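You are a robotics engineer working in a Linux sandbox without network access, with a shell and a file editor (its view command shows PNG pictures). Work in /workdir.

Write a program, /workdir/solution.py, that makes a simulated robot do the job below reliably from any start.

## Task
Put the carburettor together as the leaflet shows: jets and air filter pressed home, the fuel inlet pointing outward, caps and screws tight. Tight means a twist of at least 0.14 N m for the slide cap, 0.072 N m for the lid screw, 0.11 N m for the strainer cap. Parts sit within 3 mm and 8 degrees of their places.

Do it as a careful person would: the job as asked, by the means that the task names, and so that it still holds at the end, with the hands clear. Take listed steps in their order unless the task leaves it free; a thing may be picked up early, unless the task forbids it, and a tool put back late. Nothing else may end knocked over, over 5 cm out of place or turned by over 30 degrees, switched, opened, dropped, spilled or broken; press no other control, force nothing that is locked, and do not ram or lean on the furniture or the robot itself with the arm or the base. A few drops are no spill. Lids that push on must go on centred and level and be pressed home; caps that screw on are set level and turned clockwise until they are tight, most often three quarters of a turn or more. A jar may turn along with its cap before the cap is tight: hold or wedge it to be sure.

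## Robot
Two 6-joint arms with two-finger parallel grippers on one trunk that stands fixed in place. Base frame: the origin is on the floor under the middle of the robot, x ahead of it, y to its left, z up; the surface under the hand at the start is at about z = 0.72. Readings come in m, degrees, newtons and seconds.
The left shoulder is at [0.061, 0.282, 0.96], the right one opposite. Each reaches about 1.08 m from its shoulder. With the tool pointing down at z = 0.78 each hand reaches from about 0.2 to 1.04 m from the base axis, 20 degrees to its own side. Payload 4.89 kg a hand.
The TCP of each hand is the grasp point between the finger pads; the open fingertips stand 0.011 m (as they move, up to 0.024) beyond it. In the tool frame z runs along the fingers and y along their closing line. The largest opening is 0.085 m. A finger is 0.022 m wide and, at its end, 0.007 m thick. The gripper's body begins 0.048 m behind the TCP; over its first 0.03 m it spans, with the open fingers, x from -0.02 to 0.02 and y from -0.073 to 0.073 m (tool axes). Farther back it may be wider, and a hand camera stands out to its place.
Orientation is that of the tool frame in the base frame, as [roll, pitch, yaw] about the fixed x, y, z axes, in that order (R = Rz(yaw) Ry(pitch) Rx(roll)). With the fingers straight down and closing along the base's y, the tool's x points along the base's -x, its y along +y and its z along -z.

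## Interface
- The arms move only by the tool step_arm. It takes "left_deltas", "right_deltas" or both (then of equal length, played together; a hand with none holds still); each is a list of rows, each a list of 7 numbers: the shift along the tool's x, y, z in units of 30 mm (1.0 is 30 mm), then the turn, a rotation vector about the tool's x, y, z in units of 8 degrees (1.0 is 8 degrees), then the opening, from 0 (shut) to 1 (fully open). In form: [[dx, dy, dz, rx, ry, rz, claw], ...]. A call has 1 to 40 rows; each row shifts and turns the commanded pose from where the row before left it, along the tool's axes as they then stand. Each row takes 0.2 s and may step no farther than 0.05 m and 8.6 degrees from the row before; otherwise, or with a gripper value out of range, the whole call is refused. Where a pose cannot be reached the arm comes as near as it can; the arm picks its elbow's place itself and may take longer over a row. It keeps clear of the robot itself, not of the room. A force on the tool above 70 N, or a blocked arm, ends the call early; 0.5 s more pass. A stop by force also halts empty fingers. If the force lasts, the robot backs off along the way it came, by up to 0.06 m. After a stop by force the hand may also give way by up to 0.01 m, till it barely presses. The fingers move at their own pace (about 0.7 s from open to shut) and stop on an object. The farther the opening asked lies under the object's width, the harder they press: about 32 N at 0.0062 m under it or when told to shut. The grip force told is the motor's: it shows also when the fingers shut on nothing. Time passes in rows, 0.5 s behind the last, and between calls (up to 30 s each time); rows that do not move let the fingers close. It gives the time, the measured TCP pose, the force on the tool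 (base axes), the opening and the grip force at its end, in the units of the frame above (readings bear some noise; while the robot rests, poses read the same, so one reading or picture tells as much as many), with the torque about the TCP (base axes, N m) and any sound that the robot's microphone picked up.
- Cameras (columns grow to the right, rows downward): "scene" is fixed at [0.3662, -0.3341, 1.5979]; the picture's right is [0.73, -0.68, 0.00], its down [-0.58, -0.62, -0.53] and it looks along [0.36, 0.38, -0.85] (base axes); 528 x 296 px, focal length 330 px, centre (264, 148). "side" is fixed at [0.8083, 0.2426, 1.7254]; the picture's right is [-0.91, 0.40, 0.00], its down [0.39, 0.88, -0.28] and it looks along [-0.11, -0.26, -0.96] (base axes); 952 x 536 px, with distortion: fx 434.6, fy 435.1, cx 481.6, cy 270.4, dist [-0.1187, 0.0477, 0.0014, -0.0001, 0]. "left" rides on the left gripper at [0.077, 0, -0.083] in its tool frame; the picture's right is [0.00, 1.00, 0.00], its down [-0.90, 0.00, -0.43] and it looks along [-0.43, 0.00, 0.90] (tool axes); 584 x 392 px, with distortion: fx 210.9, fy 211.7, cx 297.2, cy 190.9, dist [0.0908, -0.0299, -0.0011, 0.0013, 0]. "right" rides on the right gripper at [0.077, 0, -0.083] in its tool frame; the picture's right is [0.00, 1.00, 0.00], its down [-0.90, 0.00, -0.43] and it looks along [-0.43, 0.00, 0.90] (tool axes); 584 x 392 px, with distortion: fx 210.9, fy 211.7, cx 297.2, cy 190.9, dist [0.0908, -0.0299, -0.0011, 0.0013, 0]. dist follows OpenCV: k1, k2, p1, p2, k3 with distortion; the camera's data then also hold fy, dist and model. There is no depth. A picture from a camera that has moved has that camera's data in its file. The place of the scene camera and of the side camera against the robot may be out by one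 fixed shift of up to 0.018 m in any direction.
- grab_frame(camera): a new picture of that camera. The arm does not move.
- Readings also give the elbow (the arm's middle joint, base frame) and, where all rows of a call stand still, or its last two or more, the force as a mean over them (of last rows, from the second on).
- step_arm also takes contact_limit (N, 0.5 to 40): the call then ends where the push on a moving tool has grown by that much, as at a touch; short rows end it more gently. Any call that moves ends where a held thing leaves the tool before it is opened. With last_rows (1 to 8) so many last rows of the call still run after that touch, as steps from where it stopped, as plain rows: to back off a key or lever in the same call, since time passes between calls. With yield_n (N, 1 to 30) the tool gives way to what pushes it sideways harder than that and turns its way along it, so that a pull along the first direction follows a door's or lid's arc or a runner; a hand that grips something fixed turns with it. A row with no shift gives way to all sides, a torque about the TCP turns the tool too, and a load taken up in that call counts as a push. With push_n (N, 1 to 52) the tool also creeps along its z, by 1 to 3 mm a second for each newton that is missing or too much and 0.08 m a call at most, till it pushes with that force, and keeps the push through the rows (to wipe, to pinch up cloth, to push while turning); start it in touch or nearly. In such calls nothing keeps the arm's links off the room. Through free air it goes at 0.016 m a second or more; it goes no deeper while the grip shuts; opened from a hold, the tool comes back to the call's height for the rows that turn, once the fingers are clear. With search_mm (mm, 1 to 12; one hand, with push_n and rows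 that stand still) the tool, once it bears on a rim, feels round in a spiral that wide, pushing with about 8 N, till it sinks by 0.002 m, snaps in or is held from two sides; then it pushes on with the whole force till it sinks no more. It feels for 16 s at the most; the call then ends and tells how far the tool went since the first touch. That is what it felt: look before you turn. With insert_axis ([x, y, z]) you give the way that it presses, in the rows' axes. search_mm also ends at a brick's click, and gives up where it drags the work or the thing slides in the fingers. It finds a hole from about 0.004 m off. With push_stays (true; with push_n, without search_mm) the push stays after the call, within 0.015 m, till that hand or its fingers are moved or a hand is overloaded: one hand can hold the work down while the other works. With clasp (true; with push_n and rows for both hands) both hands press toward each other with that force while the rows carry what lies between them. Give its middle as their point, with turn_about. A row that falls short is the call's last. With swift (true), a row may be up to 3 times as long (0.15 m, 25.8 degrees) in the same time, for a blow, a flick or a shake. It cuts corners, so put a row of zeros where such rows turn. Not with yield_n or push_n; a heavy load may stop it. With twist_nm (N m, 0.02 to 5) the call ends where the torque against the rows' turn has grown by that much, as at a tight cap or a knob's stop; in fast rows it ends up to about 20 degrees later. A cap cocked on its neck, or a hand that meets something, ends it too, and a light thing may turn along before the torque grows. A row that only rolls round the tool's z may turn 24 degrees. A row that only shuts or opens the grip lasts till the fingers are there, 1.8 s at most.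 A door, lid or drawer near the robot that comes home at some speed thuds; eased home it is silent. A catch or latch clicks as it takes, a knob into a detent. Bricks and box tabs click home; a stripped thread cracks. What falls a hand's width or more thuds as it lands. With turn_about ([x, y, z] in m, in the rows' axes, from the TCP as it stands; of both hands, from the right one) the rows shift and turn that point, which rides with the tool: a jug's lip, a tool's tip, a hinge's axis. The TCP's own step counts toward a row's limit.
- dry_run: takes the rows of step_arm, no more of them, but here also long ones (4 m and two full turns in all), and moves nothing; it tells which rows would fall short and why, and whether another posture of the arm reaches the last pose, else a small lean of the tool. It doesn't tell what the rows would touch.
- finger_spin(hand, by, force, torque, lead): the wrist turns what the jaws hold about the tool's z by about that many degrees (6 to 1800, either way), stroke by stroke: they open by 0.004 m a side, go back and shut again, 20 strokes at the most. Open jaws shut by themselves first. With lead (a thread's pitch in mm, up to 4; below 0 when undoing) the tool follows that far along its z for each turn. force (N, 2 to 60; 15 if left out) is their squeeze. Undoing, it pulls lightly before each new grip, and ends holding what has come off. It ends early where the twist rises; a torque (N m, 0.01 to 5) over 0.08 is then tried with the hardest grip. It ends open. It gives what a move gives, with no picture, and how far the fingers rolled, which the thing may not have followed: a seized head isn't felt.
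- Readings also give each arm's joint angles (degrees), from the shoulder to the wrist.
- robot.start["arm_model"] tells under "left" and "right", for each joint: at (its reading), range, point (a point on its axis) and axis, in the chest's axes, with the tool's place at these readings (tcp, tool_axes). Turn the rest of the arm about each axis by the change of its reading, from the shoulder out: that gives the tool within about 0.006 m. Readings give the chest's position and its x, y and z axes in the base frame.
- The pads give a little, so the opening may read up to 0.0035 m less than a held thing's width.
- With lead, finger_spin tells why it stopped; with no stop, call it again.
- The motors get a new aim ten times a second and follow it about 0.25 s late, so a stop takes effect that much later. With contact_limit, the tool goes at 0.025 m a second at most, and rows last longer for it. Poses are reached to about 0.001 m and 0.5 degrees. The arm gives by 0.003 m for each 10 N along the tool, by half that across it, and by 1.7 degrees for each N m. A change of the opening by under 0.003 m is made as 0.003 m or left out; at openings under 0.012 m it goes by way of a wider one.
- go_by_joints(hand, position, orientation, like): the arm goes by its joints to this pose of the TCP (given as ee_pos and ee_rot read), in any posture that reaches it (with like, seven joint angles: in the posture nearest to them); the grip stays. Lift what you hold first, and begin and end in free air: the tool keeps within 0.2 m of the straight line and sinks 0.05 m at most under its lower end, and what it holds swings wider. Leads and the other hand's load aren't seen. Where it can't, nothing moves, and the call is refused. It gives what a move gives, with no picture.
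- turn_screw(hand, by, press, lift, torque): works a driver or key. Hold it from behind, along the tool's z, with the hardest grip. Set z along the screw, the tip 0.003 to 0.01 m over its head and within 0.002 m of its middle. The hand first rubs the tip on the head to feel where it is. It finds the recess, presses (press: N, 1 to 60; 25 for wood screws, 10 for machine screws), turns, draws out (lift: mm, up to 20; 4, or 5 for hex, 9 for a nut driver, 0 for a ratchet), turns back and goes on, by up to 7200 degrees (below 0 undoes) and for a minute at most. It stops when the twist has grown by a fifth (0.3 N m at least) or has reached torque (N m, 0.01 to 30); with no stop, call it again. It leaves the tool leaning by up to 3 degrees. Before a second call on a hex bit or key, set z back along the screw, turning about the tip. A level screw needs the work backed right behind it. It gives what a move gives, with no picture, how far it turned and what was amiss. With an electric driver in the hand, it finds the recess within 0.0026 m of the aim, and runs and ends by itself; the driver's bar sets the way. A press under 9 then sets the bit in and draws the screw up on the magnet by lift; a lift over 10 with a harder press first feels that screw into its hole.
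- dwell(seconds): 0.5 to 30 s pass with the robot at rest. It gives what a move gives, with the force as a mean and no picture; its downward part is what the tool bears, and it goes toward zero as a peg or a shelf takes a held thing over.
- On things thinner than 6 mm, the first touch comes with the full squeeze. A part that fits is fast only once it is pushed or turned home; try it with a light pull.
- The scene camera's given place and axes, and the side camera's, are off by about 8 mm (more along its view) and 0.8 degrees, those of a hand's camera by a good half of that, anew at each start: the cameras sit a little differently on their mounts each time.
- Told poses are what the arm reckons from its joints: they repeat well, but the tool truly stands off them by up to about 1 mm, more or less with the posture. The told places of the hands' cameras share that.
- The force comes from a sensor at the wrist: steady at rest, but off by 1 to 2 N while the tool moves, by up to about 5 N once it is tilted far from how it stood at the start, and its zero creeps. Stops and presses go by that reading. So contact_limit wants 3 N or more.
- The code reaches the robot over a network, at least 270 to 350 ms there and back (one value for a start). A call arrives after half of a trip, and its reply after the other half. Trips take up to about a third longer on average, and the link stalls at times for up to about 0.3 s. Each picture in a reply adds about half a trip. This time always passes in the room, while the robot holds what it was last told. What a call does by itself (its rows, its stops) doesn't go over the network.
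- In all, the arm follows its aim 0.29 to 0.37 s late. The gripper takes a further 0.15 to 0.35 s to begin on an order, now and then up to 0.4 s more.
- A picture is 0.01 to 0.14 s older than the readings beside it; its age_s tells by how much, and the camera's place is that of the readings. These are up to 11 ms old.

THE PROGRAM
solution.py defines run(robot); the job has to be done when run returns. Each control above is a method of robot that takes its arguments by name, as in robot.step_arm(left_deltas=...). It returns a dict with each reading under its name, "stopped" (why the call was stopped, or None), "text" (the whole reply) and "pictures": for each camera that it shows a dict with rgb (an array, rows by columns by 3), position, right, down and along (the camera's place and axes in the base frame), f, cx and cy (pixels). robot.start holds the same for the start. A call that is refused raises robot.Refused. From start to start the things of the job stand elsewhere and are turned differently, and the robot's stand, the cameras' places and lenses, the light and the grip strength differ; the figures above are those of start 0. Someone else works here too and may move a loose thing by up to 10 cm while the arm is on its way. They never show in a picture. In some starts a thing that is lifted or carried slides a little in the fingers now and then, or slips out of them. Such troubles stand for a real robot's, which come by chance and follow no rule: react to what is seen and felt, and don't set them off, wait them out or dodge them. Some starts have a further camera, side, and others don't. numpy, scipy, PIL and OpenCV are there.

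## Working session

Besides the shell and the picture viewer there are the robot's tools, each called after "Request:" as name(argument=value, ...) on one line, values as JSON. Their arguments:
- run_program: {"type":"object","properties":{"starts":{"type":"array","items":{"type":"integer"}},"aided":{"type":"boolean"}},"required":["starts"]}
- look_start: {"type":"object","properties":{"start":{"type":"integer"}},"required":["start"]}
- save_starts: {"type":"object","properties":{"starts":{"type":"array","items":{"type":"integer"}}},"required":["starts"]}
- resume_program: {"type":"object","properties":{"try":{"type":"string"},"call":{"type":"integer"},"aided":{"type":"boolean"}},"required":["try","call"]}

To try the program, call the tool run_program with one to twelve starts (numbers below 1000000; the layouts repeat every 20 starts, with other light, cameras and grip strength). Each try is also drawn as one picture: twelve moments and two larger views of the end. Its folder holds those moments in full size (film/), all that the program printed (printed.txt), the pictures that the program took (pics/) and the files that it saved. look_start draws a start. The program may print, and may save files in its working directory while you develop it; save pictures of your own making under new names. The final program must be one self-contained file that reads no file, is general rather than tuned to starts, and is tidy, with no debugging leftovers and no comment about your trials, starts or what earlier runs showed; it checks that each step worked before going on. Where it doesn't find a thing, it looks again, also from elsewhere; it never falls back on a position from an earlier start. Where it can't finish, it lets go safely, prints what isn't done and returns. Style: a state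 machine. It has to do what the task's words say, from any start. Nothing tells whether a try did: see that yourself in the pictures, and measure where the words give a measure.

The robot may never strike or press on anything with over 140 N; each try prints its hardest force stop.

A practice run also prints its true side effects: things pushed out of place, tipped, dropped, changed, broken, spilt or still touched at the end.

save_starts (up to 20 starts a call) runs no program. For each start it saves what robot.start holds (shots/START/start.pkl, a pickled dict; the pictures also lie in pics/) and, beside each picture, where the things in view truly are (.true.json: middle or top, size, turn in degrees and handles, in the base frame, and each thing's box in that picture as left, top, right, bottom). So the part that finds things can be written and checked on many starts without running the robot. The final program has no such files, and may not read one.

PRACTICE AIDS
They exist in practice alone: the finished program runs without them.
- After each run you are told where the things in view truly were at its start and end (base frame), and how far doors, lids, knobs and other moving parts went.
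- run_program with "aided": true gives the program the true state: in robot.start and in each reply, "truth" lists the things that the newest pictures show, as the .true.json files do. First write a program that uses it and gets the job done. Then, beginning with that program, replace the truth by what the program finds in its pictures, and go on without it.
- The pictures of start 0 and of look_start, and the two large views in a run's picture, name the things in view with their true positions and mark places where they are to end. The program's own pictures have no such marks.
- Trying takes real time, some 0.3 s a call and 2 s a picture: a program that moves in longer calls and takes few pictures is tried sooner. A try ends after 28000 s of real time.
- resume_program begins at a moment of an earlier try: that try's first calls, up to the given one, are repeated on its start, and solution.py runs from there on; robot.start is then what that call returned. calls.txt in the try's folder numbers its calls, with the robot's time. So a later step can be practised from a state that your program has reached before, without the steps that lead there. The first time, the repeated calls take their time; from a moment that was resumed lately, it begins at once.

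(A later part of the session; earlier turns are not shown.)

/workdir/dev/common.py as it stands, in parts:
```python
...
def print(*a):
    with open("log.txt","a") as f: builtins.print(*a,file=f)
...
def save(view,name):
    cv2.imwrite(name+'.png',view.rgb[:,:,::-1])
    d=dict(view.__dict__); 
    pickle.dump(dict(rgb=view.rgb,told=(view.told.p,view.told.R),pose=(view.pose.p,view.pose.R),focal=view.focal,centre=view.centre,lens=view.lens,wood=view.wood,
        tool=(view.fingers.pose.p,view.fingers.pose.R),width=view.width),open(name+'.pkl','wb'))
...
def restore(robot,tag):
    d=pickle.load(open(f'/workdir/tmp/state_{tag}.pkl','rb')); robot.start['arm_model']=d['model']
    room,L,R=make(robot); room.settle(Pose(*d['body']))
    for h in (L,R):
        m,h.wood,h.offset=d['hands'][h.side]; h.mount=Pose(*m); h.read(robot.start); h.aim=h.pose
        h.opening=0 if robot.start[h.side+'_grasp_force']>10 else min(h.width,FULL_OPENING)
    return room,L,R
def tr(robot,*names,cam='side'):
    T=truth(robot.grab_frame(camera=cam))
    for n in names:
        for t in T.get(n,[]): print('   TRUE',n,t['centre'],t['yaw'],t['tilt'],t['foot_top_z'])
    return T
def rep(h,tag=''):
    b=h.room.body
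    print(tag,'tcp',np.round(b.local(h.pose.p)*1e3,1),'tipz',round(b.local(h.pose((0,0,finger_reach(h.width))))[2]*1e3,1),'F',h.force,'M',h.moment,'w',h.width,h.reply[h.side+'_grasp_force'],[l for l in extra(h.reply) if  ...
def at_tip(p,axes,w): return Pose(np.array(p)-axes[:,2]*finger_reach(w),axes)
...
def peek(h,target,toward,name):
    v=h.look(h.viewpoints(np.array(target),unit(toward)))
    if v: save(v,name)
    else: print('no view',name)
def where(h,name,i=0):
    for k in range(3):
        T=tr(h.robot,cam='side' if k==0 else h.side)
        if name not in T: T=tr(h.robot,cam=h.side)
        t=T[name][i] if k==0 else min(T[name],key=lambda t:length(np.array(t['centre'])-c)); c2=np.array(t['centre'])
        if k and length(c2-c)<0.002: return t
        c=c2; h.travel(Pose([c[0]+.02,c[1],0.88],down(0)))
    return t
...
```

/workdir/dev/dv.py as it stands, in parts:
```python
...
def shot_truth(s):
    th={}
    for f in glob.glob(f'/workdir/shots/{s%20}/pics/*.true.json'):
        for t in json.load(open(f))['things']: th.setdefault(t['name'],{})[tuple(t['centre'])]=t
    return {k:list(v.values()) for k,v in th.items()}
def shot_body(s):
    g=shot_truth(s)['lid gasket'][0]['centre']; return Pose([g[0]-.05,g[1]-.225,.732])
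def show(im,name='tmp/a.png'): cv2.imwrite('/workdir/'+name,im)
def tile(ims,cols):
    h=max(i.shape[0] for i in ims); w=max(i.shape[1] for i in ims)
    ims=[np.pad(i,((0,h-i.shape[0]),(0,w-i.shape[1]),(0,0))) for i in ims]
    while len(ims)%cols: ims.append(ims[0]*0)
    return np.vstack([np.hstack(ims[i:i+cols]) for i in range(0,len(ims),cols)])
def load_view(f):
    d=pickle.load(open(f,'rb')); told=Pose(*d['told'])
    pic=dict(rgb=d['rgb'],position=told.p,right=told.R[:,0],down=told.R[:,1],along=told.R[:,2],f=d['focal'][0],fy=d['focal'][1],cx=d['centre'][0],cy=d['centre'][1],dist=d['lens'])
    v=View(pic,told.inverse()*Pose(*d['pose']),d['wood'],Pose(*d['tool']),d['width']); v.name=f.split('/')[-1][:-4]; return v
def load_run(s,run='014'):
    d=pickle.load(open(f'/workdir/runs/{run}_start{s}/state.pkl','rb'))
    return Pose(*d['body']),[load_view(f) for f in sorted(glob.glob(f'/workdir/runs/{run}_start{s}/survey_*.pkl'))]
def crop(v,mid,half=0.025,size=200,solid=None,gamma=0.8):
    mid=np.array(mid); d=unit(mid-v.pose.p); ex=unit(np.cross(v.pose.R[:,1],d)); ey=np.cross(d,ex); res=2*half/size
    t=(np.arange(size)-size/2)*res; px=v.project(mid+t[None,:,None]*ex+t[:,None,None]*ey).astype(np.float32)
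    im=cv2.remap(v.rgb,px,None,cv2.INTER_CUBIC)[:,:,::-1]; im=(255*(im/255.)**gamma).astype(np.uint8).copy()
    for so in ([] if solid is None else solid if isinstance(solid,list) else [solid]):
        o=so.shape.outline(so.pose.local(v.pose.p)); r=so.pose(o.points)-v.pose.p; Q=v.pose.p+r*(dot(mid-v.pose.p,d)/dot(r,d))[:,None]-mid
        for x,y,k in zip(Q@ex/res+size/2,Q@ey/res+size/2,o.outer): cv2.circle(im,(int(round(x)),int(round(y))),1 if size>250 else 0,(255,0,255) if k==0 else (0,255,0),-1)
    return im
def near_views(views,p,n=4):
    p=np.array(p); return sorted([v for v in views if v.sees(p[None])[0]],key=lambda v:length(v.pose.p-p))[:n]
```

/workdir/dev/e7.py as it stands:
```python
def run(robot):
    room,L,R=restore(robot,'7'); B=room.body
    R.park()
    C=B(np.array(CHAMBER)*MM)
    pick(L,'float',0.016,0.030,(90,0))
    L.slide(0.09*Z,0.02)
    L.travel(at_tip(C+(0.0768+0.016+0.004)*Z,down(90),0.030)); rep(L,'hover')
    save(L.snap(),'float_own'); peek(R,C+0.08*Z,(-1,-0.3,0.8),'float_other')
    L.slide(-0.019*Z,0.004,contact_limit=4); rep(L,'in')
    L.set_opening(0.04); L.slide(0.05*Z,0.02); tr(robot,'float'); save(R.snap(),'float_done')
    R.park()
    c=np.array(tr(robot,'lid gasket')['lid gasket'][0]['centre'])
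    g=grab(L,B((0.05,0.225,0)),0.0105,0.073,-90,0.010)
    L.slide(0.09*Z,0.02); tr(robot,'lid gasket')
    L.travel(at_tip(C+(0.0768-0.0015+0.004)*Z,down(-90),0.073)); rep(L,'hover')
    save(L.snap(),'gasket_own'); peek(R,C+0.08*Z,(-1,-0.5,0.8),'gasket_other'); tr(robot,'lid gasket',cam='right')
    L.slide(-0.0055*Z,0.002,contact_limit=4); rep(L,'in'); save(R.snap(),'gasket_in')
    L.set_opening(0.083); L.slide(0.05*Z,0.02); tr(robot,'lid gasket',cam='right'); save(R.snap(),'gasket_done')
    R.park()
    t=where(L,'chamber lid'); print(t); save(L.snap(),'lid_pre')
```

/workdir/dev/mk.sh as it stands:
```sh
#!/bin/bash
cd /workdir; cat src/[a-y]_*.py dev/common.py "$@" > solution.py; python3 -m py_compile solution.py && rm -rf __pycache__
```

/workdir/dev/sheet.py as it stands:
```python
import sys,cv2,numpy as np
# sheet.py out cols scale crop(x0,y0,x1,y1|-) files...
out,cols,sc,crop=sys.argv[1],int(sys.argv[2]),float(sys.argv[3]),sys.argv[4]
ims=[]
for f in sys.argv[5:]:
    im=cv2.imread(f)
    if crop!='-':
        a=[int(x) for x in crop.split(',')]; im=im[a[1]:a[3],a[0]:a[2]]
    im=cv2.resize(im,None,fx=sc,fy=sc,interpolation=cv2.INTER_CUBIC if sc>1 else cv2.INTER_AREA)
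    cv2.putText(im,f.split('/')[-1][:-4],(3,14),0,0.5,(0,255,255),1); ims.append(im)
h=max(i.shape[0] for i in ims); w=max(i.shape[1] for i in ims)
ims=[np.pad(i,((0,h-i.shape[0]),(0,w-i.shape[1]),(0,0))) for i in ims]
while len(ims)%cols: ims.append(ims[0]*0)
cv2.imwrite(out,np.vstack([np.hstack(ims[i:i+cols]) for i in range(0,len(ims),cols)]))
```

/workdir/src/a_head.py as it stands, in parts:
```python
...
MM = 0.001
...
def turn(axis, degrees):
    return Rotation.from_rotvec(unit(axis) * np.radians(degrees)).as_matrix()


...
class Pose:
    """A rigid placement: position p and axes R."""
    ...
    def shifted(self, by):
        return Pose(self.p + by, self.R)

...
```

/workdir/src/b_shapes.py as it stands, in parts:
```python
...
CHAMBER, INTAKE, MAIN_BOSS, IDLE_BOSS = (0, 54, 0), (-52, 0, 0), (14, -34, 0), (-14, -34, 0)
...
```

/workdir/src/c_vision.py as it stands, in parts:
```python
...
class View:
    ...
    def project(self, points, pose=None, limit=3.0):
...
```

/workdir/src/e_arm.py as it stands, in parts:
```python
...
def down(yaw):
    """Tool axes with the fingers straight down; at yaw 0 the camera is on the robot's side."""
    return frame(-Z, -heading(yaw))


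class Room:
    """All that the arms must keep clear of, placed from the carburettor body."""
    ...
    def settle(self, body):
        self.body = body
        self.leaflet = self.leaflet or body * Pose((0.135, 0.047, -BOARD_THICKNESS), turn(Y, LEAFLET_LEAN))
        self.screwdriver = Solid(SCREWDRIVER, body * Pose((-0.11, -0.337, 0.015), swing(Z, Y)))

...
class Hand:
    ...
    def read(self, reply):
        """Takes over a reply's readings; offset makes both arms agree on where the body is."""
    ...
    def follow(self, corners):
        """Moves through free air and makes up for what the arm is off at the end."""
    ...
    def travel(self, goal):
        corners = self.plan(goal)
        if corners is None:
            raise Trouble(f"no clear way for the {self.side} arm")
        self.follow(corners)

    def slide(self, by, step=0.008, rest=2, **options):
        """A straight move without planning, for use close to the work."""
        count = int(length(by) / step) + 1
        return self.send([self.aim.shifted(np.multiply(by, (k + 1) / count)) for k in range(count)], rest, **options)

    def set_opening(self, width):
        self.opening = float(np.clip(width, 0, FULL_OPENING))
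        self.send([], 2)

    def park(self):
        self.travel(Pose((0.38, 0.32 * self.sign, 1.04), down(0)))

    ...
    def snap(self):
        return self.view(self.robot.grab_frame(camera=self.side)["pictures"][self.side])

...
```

View /workdir/tmp/a.png

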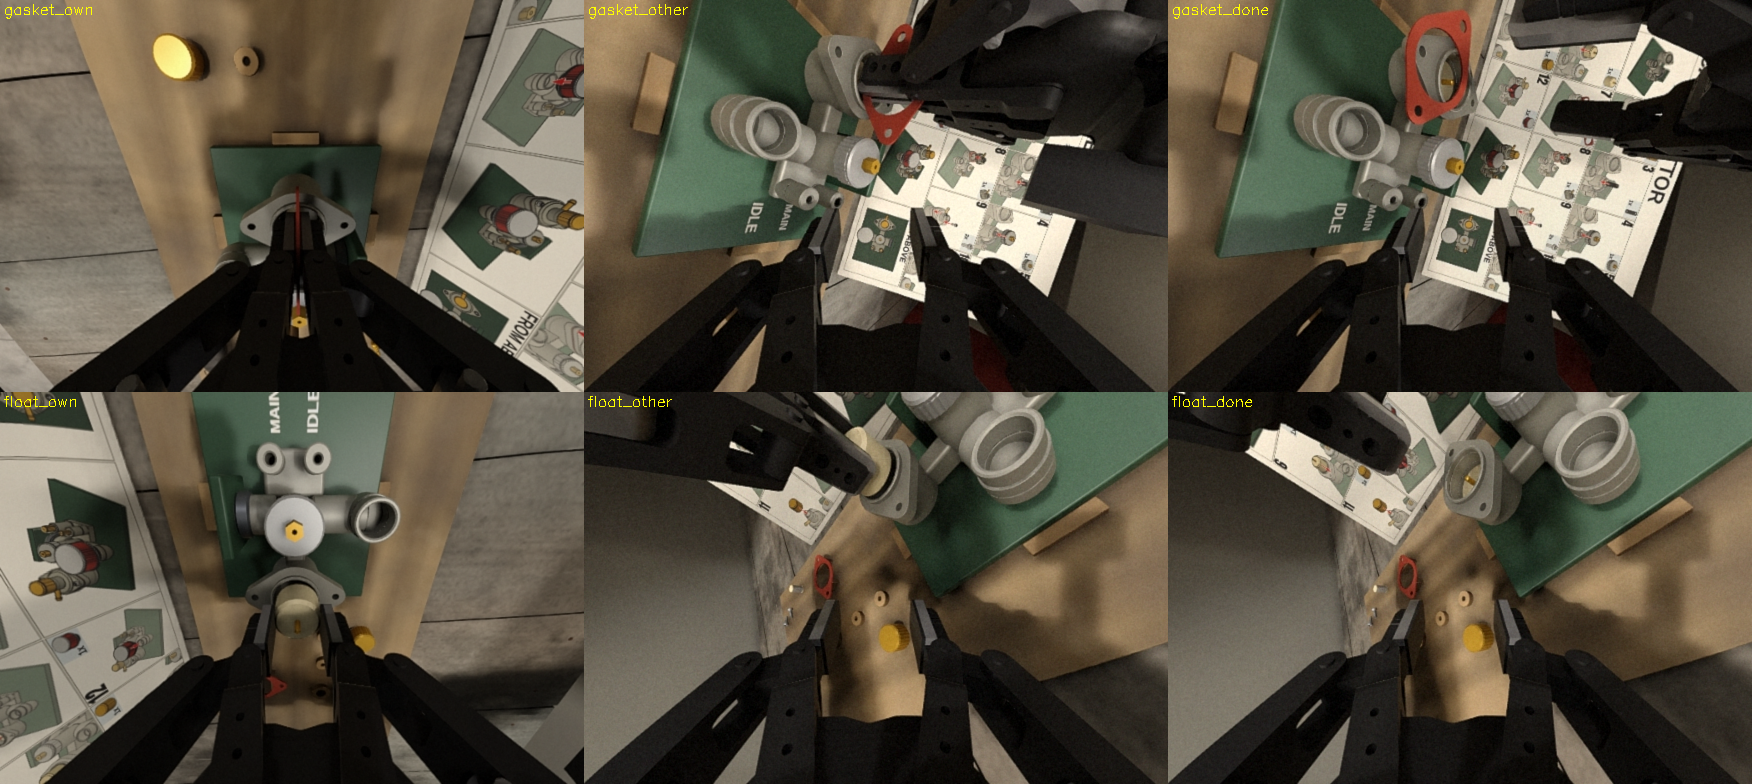

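```bash
cd /workdir && cat > dev/e8.py <<'E'
def run(robot):
    room,L,R=restore(robot,'7'); B=room.body
    C=B(np.array(CHAMBER)*MM); G=B((0.05,0.225,0.012))
    A=down(20); off=-A[:,0]*0.005*1   # finger toward the tower sits at +x
    L.set_opening(0.056); g=at_tip(G+off-0.002*Z,A,0.048)
    L.travel(g.shifted(0.04*Z)); save(L.snap(),'g0'); L.follow([g]); rep(L,'down')
    peek(R,G,(-1,-0.3,0.5),'g1')
    L.set_opening(0.051); rep(L,'51'); L.set_opening(0.0465); rep(L,'46.5'); save(R.snap(),'g2'); tr(robot,'lid gasket',cam='right')
    L.slide(0.09*Z,0.02); tr(robot,'lid gasket'); R.park()
    L.travel(at_tip(C+off+(0.0768-0.002+0.004)*Z,A,0.048)); rep(L,'hover')
    save(L.snap(),'gasket_own'); peek(R,C+0.08*Z,(-1,0.2,0.6),'gasket_other'); tr(robot,'lid gasket',cam='right')
    L.slide(-0.005*Z,0.002,contact_limit=4); rep(L,'in'); save(R.snap(),'gasket_in'); tr(robot,'lid gasket',cam='right')
    L.set_opening(0.052); L.slide(0.05*Z,0.02); tr(robot,'lid gasket',cam='right'); save(R.snap(),'gasket_done')
    R.park()
    t=where(L,'chamber lid'); print(t); save(L.snap(),'lid_pre')
E
dev/mk.sh dev/e8.py
```

```text
(no output)
```

Request:
resume_program(try="015_start7", call=272, aided=true)

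```text
start 7: the program ran to its end; ended at 652 s after 44 calls; force stops 0; side effects: none; picture: runs/016_start7/film.png
truly, at the start (base frame, m): throttle slide middle [0.751, -0.034, 0.75], turned 150.0 degrees; slide spring middle [0.739, 0.048, 0.748], turned -102.0 degrees; float middle [0.669, 0.238, 0.749], turned -136.0 degrees; lid gasket middle [0.69, 0.325, 0.745], turned -90.0 degrees; chamber lid middle [0.612, 0.466, 0.748], turned 121.0 degrees; fuel strainer middle [0.721, 0.405, 0.742], turned 147.0 degrees; slide cap middle [0.726, -0.185, 0.743], turned 61.0 degrees; main jet middle [0.619, -0.086, 0.737], turned -62.0 degrees; idle jet middle [0.752, -0.104, 0.736], turned 23.0 degrees; air filter middle [0.64, -0.213, 0.753], turned -15.0 degrees; lid screw middle [0.701, 0.451, 0.735], turned 104.0 degrees; lid screw middle [0.697, 0.473, 0.735], turned 51.0 degrees; strainer cap middle [0.56, 0.25, 0.741], turned -24.0 degrees; carburettor body middle [0.64, 0.1, 0.775], turned -90.0 degrees; carburettor board middle [0.625, 0.1, 0.739], turned -90.0 degrees; leaflet middle [0.881, 0.147, 0.853], turned -90.0 degrees
truly, at the end (base frame, m): float middle [0.64, 0.154, 0.789], turned -47.0 degrees; lid gasket middle [0.69, 0.325, 0.745], turned -90.0 degrees; chamber lid middle [0.612, 0.466, 0.748], turned 121.0 degrees; fuel strainer middle [0.721, 0.405, 0.742], turned 147.0 degrees; slide cap middle [0.64, 0.1, 0.821], turned 64.0 degrees; main jet middle [0.619, -0.086, 0.737], turned -62.0 degrees; idle jet middle [0.752, -0.104, 0.736], turned 23.0 degrees; air filter middle [0.64, -0.213, 0.753], turned -15.0 degrees; lid screw middle [0.701, 0.451, 0.735], turned 104.0 degrees; lid screw middle [0.697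, 0.473, 0.735], turned 51.0 degrees; strainer cap middle [0.56, 0.25, 0.741], turned -24.0 degrees; carburettor body middle [0.64, 0.1, 0.775], turned -90.0 degrees; cross screwdriver middle [0.53, -0.135, 0.747], turned -90.0 degrees; carburettor board middle [0.625, 0.1, 0.739], turned -90.0 degrees; old engine middle [0.636, -0.656, 0.852], turned -90.0 degrees; leaflet middle [0.881, 0.147, 0.853], turned -90.0 degrees
```

```bash
cd /workdir/runs/016_start7 && cat log.txt; python3 ../../dev/sheet.py ../../tmp/a.png 4 1.5 150,60,450,300 g0.png g1.png g2.png gasket_own.png gasket_other.png gasket_in.png gasket_done.png lid_pre.png
```

```text
down tcp [ 55.3 227.2  32.2] tipz 12.3 F [ 0.  -0.5  0. ] M [0.06 0.02 0.  ] w 0.0564 0.1 []
51 tcp [ 55.7 226.4  32.1] tipz 11.2 F [ 0.3 -0.3 -0.4] M [0.03 0.07 0.  ] w 0.0515 0.1 []
46.5 tcp [ 55.7 226.4  32.6] tipz 10.9 F [0.1 0.1 1. ] M [-0.04  0.06  0.  ] w 0.0467 0.8 []
   TRUE lid gasket [0.69, 0.326, 0.746] -90.0 4 [0.743, 0.748]
   TRUE lid gasket [0.69, 0.325, 0.745] -90.0 0 [0.744, 0.745]
hover tcp [ 4.5 55.7 99.8] tipz 78.1 F [-0.4  0.1 -0.2] M [-0.03 -0.05  0.  ] w 0.0465 0.1 []
   TRUE lid gasket [0.69, 0.325, 0.745] -90.0 0 [0.744, 0.745]
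in tcp [ 4.6 55.7 94.9] tipz 73.2 F [-0.2 -0.3  0.4] M [ 0.03 -0.02 -0.01] w 0.0465 0.0 []
   TRUE lid gasket [0.69, 0.325, 0.745] -90.0 0 [0.744, 0.745]
   TRUE lid gasket [0.69, 0.325, 0.745] -90.0 0 [0.744, 0.745]
{'name': 'chamber lid', 'centre': [0.612, 0.466, 0.748], 'size': [0.056, 0.073, 0.032], 'yaw': 121.0, 'tilt': 0, 'foot_top_z': [0.732, 0.764]}
```

View /workdir/tmp/a.png

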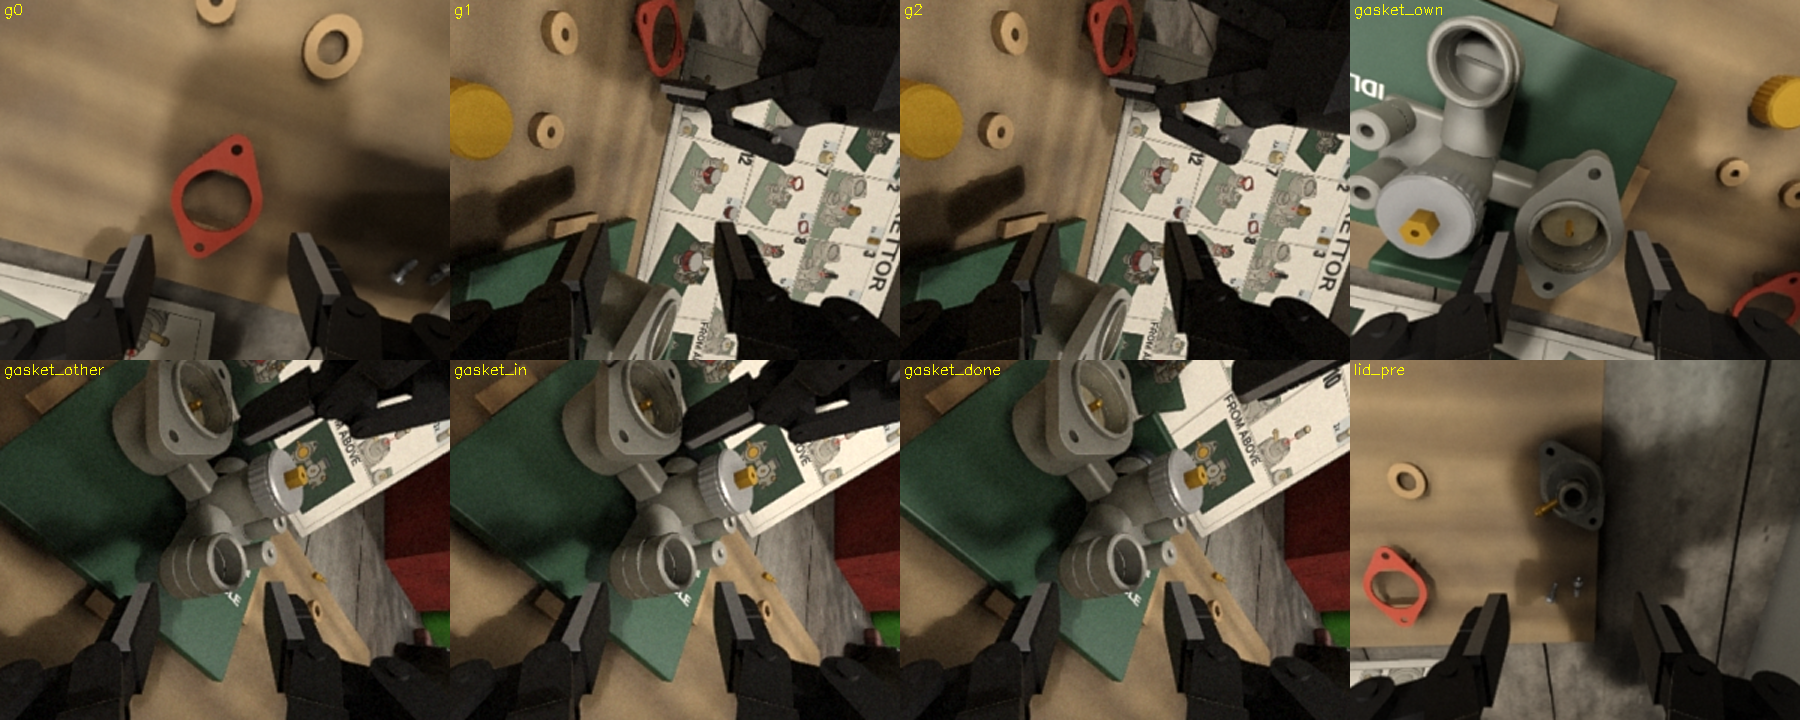

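```bash
cd /workdir && cat > dev/e8.py <<'E'
def run(robot):
    room,L,R=restore(robot,'7'); B=room.body
    C=B(np.array(CHAMBER)*MM); G=B((0.05,0.225,0.012))
    A=down(20); off=-A[:,0]*0.005*1   # finger toward the tower sits at +x
    L.set_opening(0.056); g=at_tip(G+off-0.005*Z,A,0.048)
    L.travel(g.shifted(0.04*Z)); L.follow([g]); rep(L,'down')
    peek(R,G+[0,-.02,0],(-1,-0.1,0.45),'g1')
    L.set_opening(0.051); rep(L,'51'); L.set_opening(0.046); rep(L,'46'); save(R.snap(),'g2'); tr(robot,'lid gasket',cam='right')
    L.slide(0.09*Z,0.02); rep(L,'up'); tr(robot,'lid gasket'); R.park()
    L.travel(at_tip(C+off+(0.0768-0.005+0.006)*Z,A,0.048)); rep(L,'hover')
    save(L.snap(),'gasket_own'); peek(R,C+0.08*Z,(-1,0.2,0.6),'gasket_other'); tr(robot,'lid gasket',cam='right')
    L.slide(-0.008*Z,0.002,contact_limit=4); rep(L,'in'); save(R.snap(),'gasket_in'); tr(robot,'lid gasket',cam='right')
    L.set_opening(0.052); L.slide(0.05*Z,0.02); tr(robot,'lid gasket',cam='right'); save(R.snap(),'gasket_done')
    R.park()
E
dev/mk.sh dev/e8.py
```

```text
(no output)
```

Request:
resume_program(try="015_start7", call=272, aided=true)

```text
start 7: the program ran to its end; ended at 644 s after 36 calls; force stops 0; side effects: none; picture: runs/017_start7/film.png
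truly, at the start (base frame, m): throttle slide middle [0.751, -0.034, 0.75], turned 150.0 degrees; slide spring middle [0.739, 0.048, 0.748], turned -102.0 degrees; float middle [0.669, 0.238, 0.749], turned -136.0 degrees; lid gasket middle [0.69, 0.325, 0.745], turned -90.0 degrees; chamber lid middle [0.612, 0.466, 0.748], turned 121.0 degrees; fuel strainer middle [0.721, 0.405, 0.742], turned 147.0 degrees; slide cap middle [0.726, -0.185, 0.743], turned 61.0 degrees; main jet middle [0.619, -0.086, 0.737], turned -62.0 degrees; idle jet middle [0.752, -0.104, 0.736], turned 23.0 degrees; air filter middle [0.64, -0.213, 0.753], turned -15.0 degrees; lid screw middle [0.701, 0.451, 0.735], turned 104.0 degrees; lid screw middle [0.697, 0.473, 0.735], turned 51.0 degrees; strainer cap middle [0.56, 0.25, 0.741], turned -24.0 degrees; carburettor body middle [0.64, 0.1, 0.775], turned -90.0 degrees; carburettor board middle [0.625, 0.1, 0.739], turned -90.0 degrees; leaflet middle [0.881, 0.147, 0.853], turned -90.0 degrees
truly, at the end (base frame, m): float middle [0.64, 0.154, 0.789], turned -47.0 degrees; lid gasket middle [0.64, 0.154, 0.807], turned -89.0 degrees; chamber lid middle [0.612, 0.466, 0.748], turned 121.0 degrees; fuel strainer middle [0.721, 0.405, 0.742], turned 147.0 degrees; slide cap middle [0.64, 0.1, 0.821], turned 64.0 degrees; main jet middle [0.619, -0.086, 0.737], turned -62.0 degrees; idle jet middle [0.752, -0.104, 0.736], turned 23.0 degrees; air filter middle [0.64, -0.213, 0.753], turned -15.0 degrees; lid screw middle [0.701, 0.451, 0.735], turned 104.0 degrees; lid screw middle [0.697, 0.473, 0.735], turned 51.0 degrees; strainer cap middle [0.56, 0.25, 0.741], turned -24.0 degrees; carburettor body middle [0.64, 0.1, 0.775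], turned -90.0 degrees; carburettor board middle [0.625, 0.1, 0.739], turned -90.0 degrees; leaflet middle [0.881, 0.147, 0.853], turned -90.0 degrees; cross screwdriver middle [0.53, -0.135, 0.747], turned -90.0 degrees; old engine middle [0.636, -0.656, 0.852], turned -90.0 degrees
```

```bash
cd /workdir/runs/017_start7 && cat log.txt; python3 ../../dev/sheet.py ../../tmp/a.png 3 1.5 150,60,450,300 g1.png g2.png gasket_own.png gasket_other.png gasket_in.png gasket_done.png
```

```text
down tcp [ 54.7 227.   28.6] tipz 8.7 F [-0.5  0.1  0.2] M [-0.04 -0.06  0.01] w 0.0564 0.0 []
51 tcp [ 54.7 227.   28.6] tipz 7.7 F [-0.2 -0.4  0.3] M [ 0.05 -0.03  0.01] w 0.0515 0.1 []
46 tcp [ 54.7 227.   28.7] tipz 7.1 F [-0.5 -0.1  0.6] M [ 0.   -0.05  0.01] w 0.0471 0.9 []
   TRUE lid gasket [0.689, 0.327, 0.745] -89.0 0 [0.744, 0.746]
up tcp [ 54.3 226.9 118.5] tipz 96.9 F [ 0.1 -0.4 -1.1] M [ 0.04  0.02 -0.02] w 0.0471 1.3 []
   TRUE lid gasket [0.689, 0.327, 0.835] -89.0 0 [0.834, 0.835]
hover tcp [ 4.7 56.  99. ] tipz 77.3 F [-0.4  0.2  0.1] M [-0.04 -0.03  0.  ] w 0.0471 1.3 []
   TRUE lid gasket [0.64, 0.155, 0.815] -89.0 0 [0.814, 0.816]
in tcp [ 4.9 55.5 94.6] tipz 72.9 F [ 0.3 -0.6  0.5] M [0.02 0.   0.01] w 0.0471 1.7 ["stopped in row 6 (left hand): the force on the tool changed by as much as was asked; the commanded pose now lies on the row's line, as far along as the tool got"]
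   TRUE lid gasket [0.64, 0.155, 0.811] -89.0 0 [0.81, 0.812]
   TRUE lid gasket [0.64, 0.154, 0.807] -89.0 0 [0.806, 0.807]
```

View /workdir/tmp/a.png

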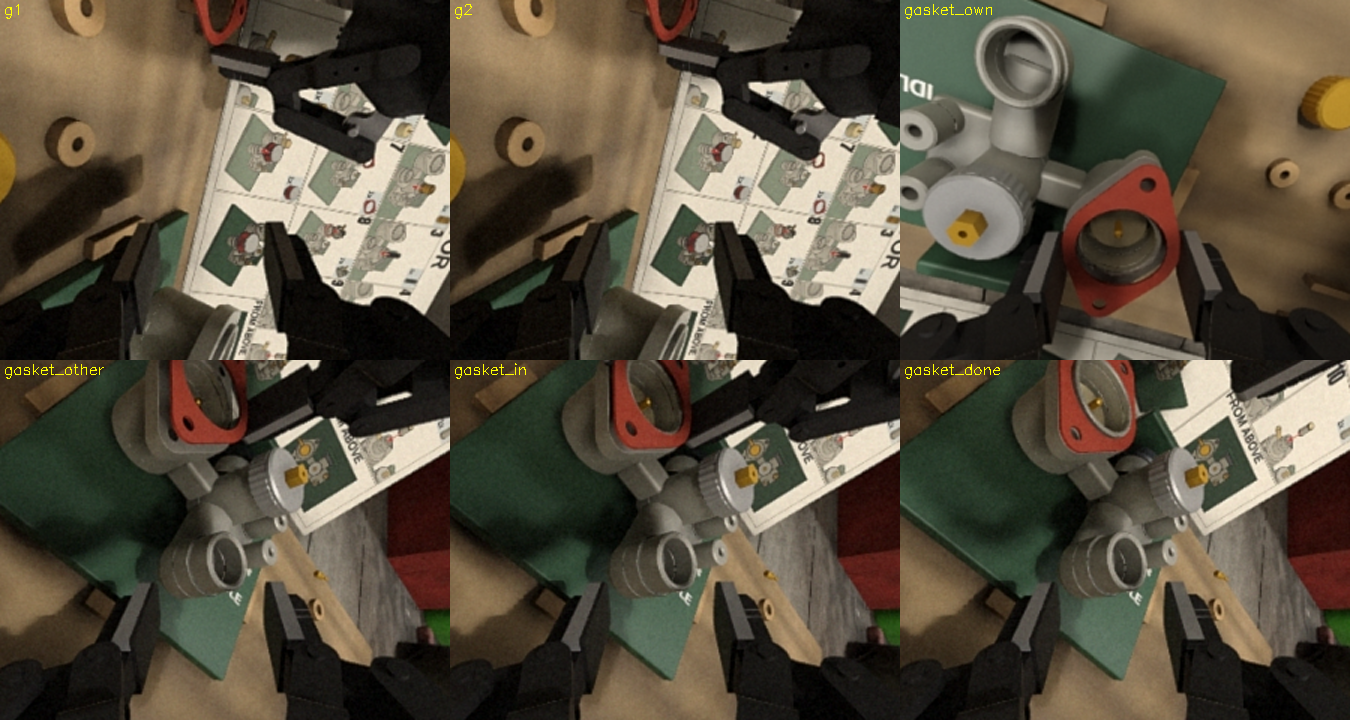

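```bash
cd /workdir
cat > tmp/t3.py <<'E'
exec(open('dev/dv.py').read())
for s in range(20):
    T=shot_truth(s); B=shot_body(s)
    print(s,[(n[:5],((np.array(t['centre'])-B.p)*1e3).round().tolist(),t['yaw'],t['tilt'],t['size']) for n in ('leaflet','cross screwdriver') for t in T.get(n,[])])
E
python3 tmp/t3.py; ls tmp/close | head -60; tail -2 runs/017_start7/calls.txt
```

```text
0 [('cross', [-110.0, -235.0, 15.0], -90.0, 0, [0.204, 0.034, 0.031])]
1 [('cross', [-110.0, -235.0, 15.0], -90.0, 0, [0.204, 0.034, 0.031])]
2 [('cross', [-110.0, -235.0, 15.0], -90.0, 0, [0.204, 0.034, 0.031])]
3 [('cross', [-110.0, -235.0, 15.0], -90.0, 0, [0.204, 0.034, 0.031])]
4 [('cross', [-110.0, -235.0, 15.0], -90.0, 0, [0.204, 0.034, 0.031])]
5 [('cross', [-110.0, -235.0, 15.0], -90.0, 0, [0.204, 0.034, 0.031])]
6 [('cross', [-110.0, -235.0, 15.0], -90.0, 0, [0.204, 0.034, 0.031])]
7 [('leafl', [241.0, 47.0, 121.0], -90.0, 0, [0.42, 0.193, 0.265])]
8 [('cross', [-110.0, -235.0, 15.0], -90.0, 0, [0.204, 0.034, 0.031])]
9 [('cross', [-110.0, -235.0, 15.0], -90.0, 0, [0.204, 0.034, 0.031])]
10 [('cross', [-110.0, -235.0, 15.0], -90.0, 0, [0.204, 0.034, 0.031])]
11 [('cross', [-110.0, -235.0, 15.0], -90.0, 0, [0.204, 0.034, 0.031])]
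12 [('cross', [-110.0, -235.0, 15.0], -90.0, 0, [0.204, 0.034, 0.031])]
13 [('cross', [-110.0, -235.0, 15.0], -90.0, 0, [0.204, 0.034, 0.031])]
14 [('cross', [-110.0, -235.0, 15.0], -90.0, 0, [0.204, 0.034, 0.031])]
15 [('leafl', [252.0, 49.0, 121.0], -89.0, 0, [0.42, 0.193, 0.265]), ('cross', [-110.0, -235.0, 15.0], -90.0, 0, [0.204, 0.034, 0.031])]
16 [('cross', [-110.0, -235.0, 15.0], -90.0, 0, [0.204, 0.034, 0.031])]
17 [('cross', [-110.0, -235.0, 15.0], -90.0, 0, [0.204, 0.034, 0.031])]
18 [('cross', [-110.0, -235.0, 15.0], -90.0, 0, [0.204, 0.034, 0.031])]
19 [('cross', [-110.0, -235.0, 15.0], -90.0, 0, [0.204, 0.034, 0.031])]
air_filter0.pkl
air_filter1.pkl
air_filter2.pkl
air_filter3.pkl
body0.pkl
body1.pkl
body10.pkl
body11.pkl
body12.pkl
body13.pkl
body14.pkl
body2.pkl
body3.pkl
body4.pkl
body5.pkl
body6.pkl
body7.pkl
body8.pkl
body9.pkl
chamber_lid0.pkl
chamber_lid1.pkl
chamber_lid2.pkl
chamber_lid3.pkl
float0.pkl
float1.pkl
float2.pkl
float3.pkl
fuel_strainer0.pkl
fuel_strainer1.pkl
fuel_strainer2.pkl
fuel_strainer3.pkl
idle_jet0.pkl
idle_jet1.pkl
idle_jet2.pkl
idle_jet3.pkl
lid_gasket0.pkl
lid_gasket1.pkl
lid_gasket2.pkl
lid_gasket3.pkl
lid_screw0.pkl
lid_screw1.pkl
lid_screw2.pkl
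lid_screw3.pkl
main_jet0.pkl
main_jet1.pkl
main_jet2.pkl
main_jet3.pkl
slide_cap0.pkl
slide_cap1.pkl
slide_cap2.pkl
slide_cap3.pkl
slide_spring0.pkl
slide_spring1.pkl
slide_spring2.pkl
slide_spring3.pkl
strainer_cap0.pkl
strainer_cap1.pkl
strainer_cap2.pkl
strainer_cap3.pkl
throttle_slide0.pkl
307 641.9 s step_arm
308 643.5 s step_arm
```

```bash
cd /workdir && cat > tmp/t3.py <<'E'
exec(open('dev/dv.py').read())
B,V=load_run(3); room=Room(); room.settle(B)
ims=[]
so=room.screwdriver
for v in near_views(V,so.middle,3): ims.append(crop(v,so.middle,0.115,600,so))
for v in near_views(V,B((0.145,0.047,0)),3):
    im=v.rgb[:,:,::-1].copy()
    P=B*Pose((0.1445,0.047,-0.012),turn(Y,30))
    for a,b in [((0,-.21,0),(0,.21,0)),((0,-.21,0),(0,-.21,.306)),((0,.21,0),(0,.21,.306))]:
        for p in v.project(P(np.linspace(a,b,60))): cv2.circle(im,(int(p[0]),int(p[1])),1,(255,0,255),-1)
    ims.append(im)
show(tile(ims,3))
ims=[]
for n in ('fuel_strainer','strainer_cap','slide_spring','lid_screw'):
  for k in range(4):
    v=load_view(f'tmp/close/{n}{k}.pkl'); t=shot_truth(4)[n.replace('_',' ')][0]
    ims.append(crop(v,t['centre'],0.022,220))
B,V=load_run(17); T=shot_truth(17)
for n in ('fuel strainer','strainer cap'):
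    for v in near_views(V,T[n][0]['centre'],4): ims.append(crop(v,T[n][0]['centre'],0.022,220))
show(tile(ims,8),'tmp/b.png')
E
python3 tmp/t3.py
```

```text
(no output)
```

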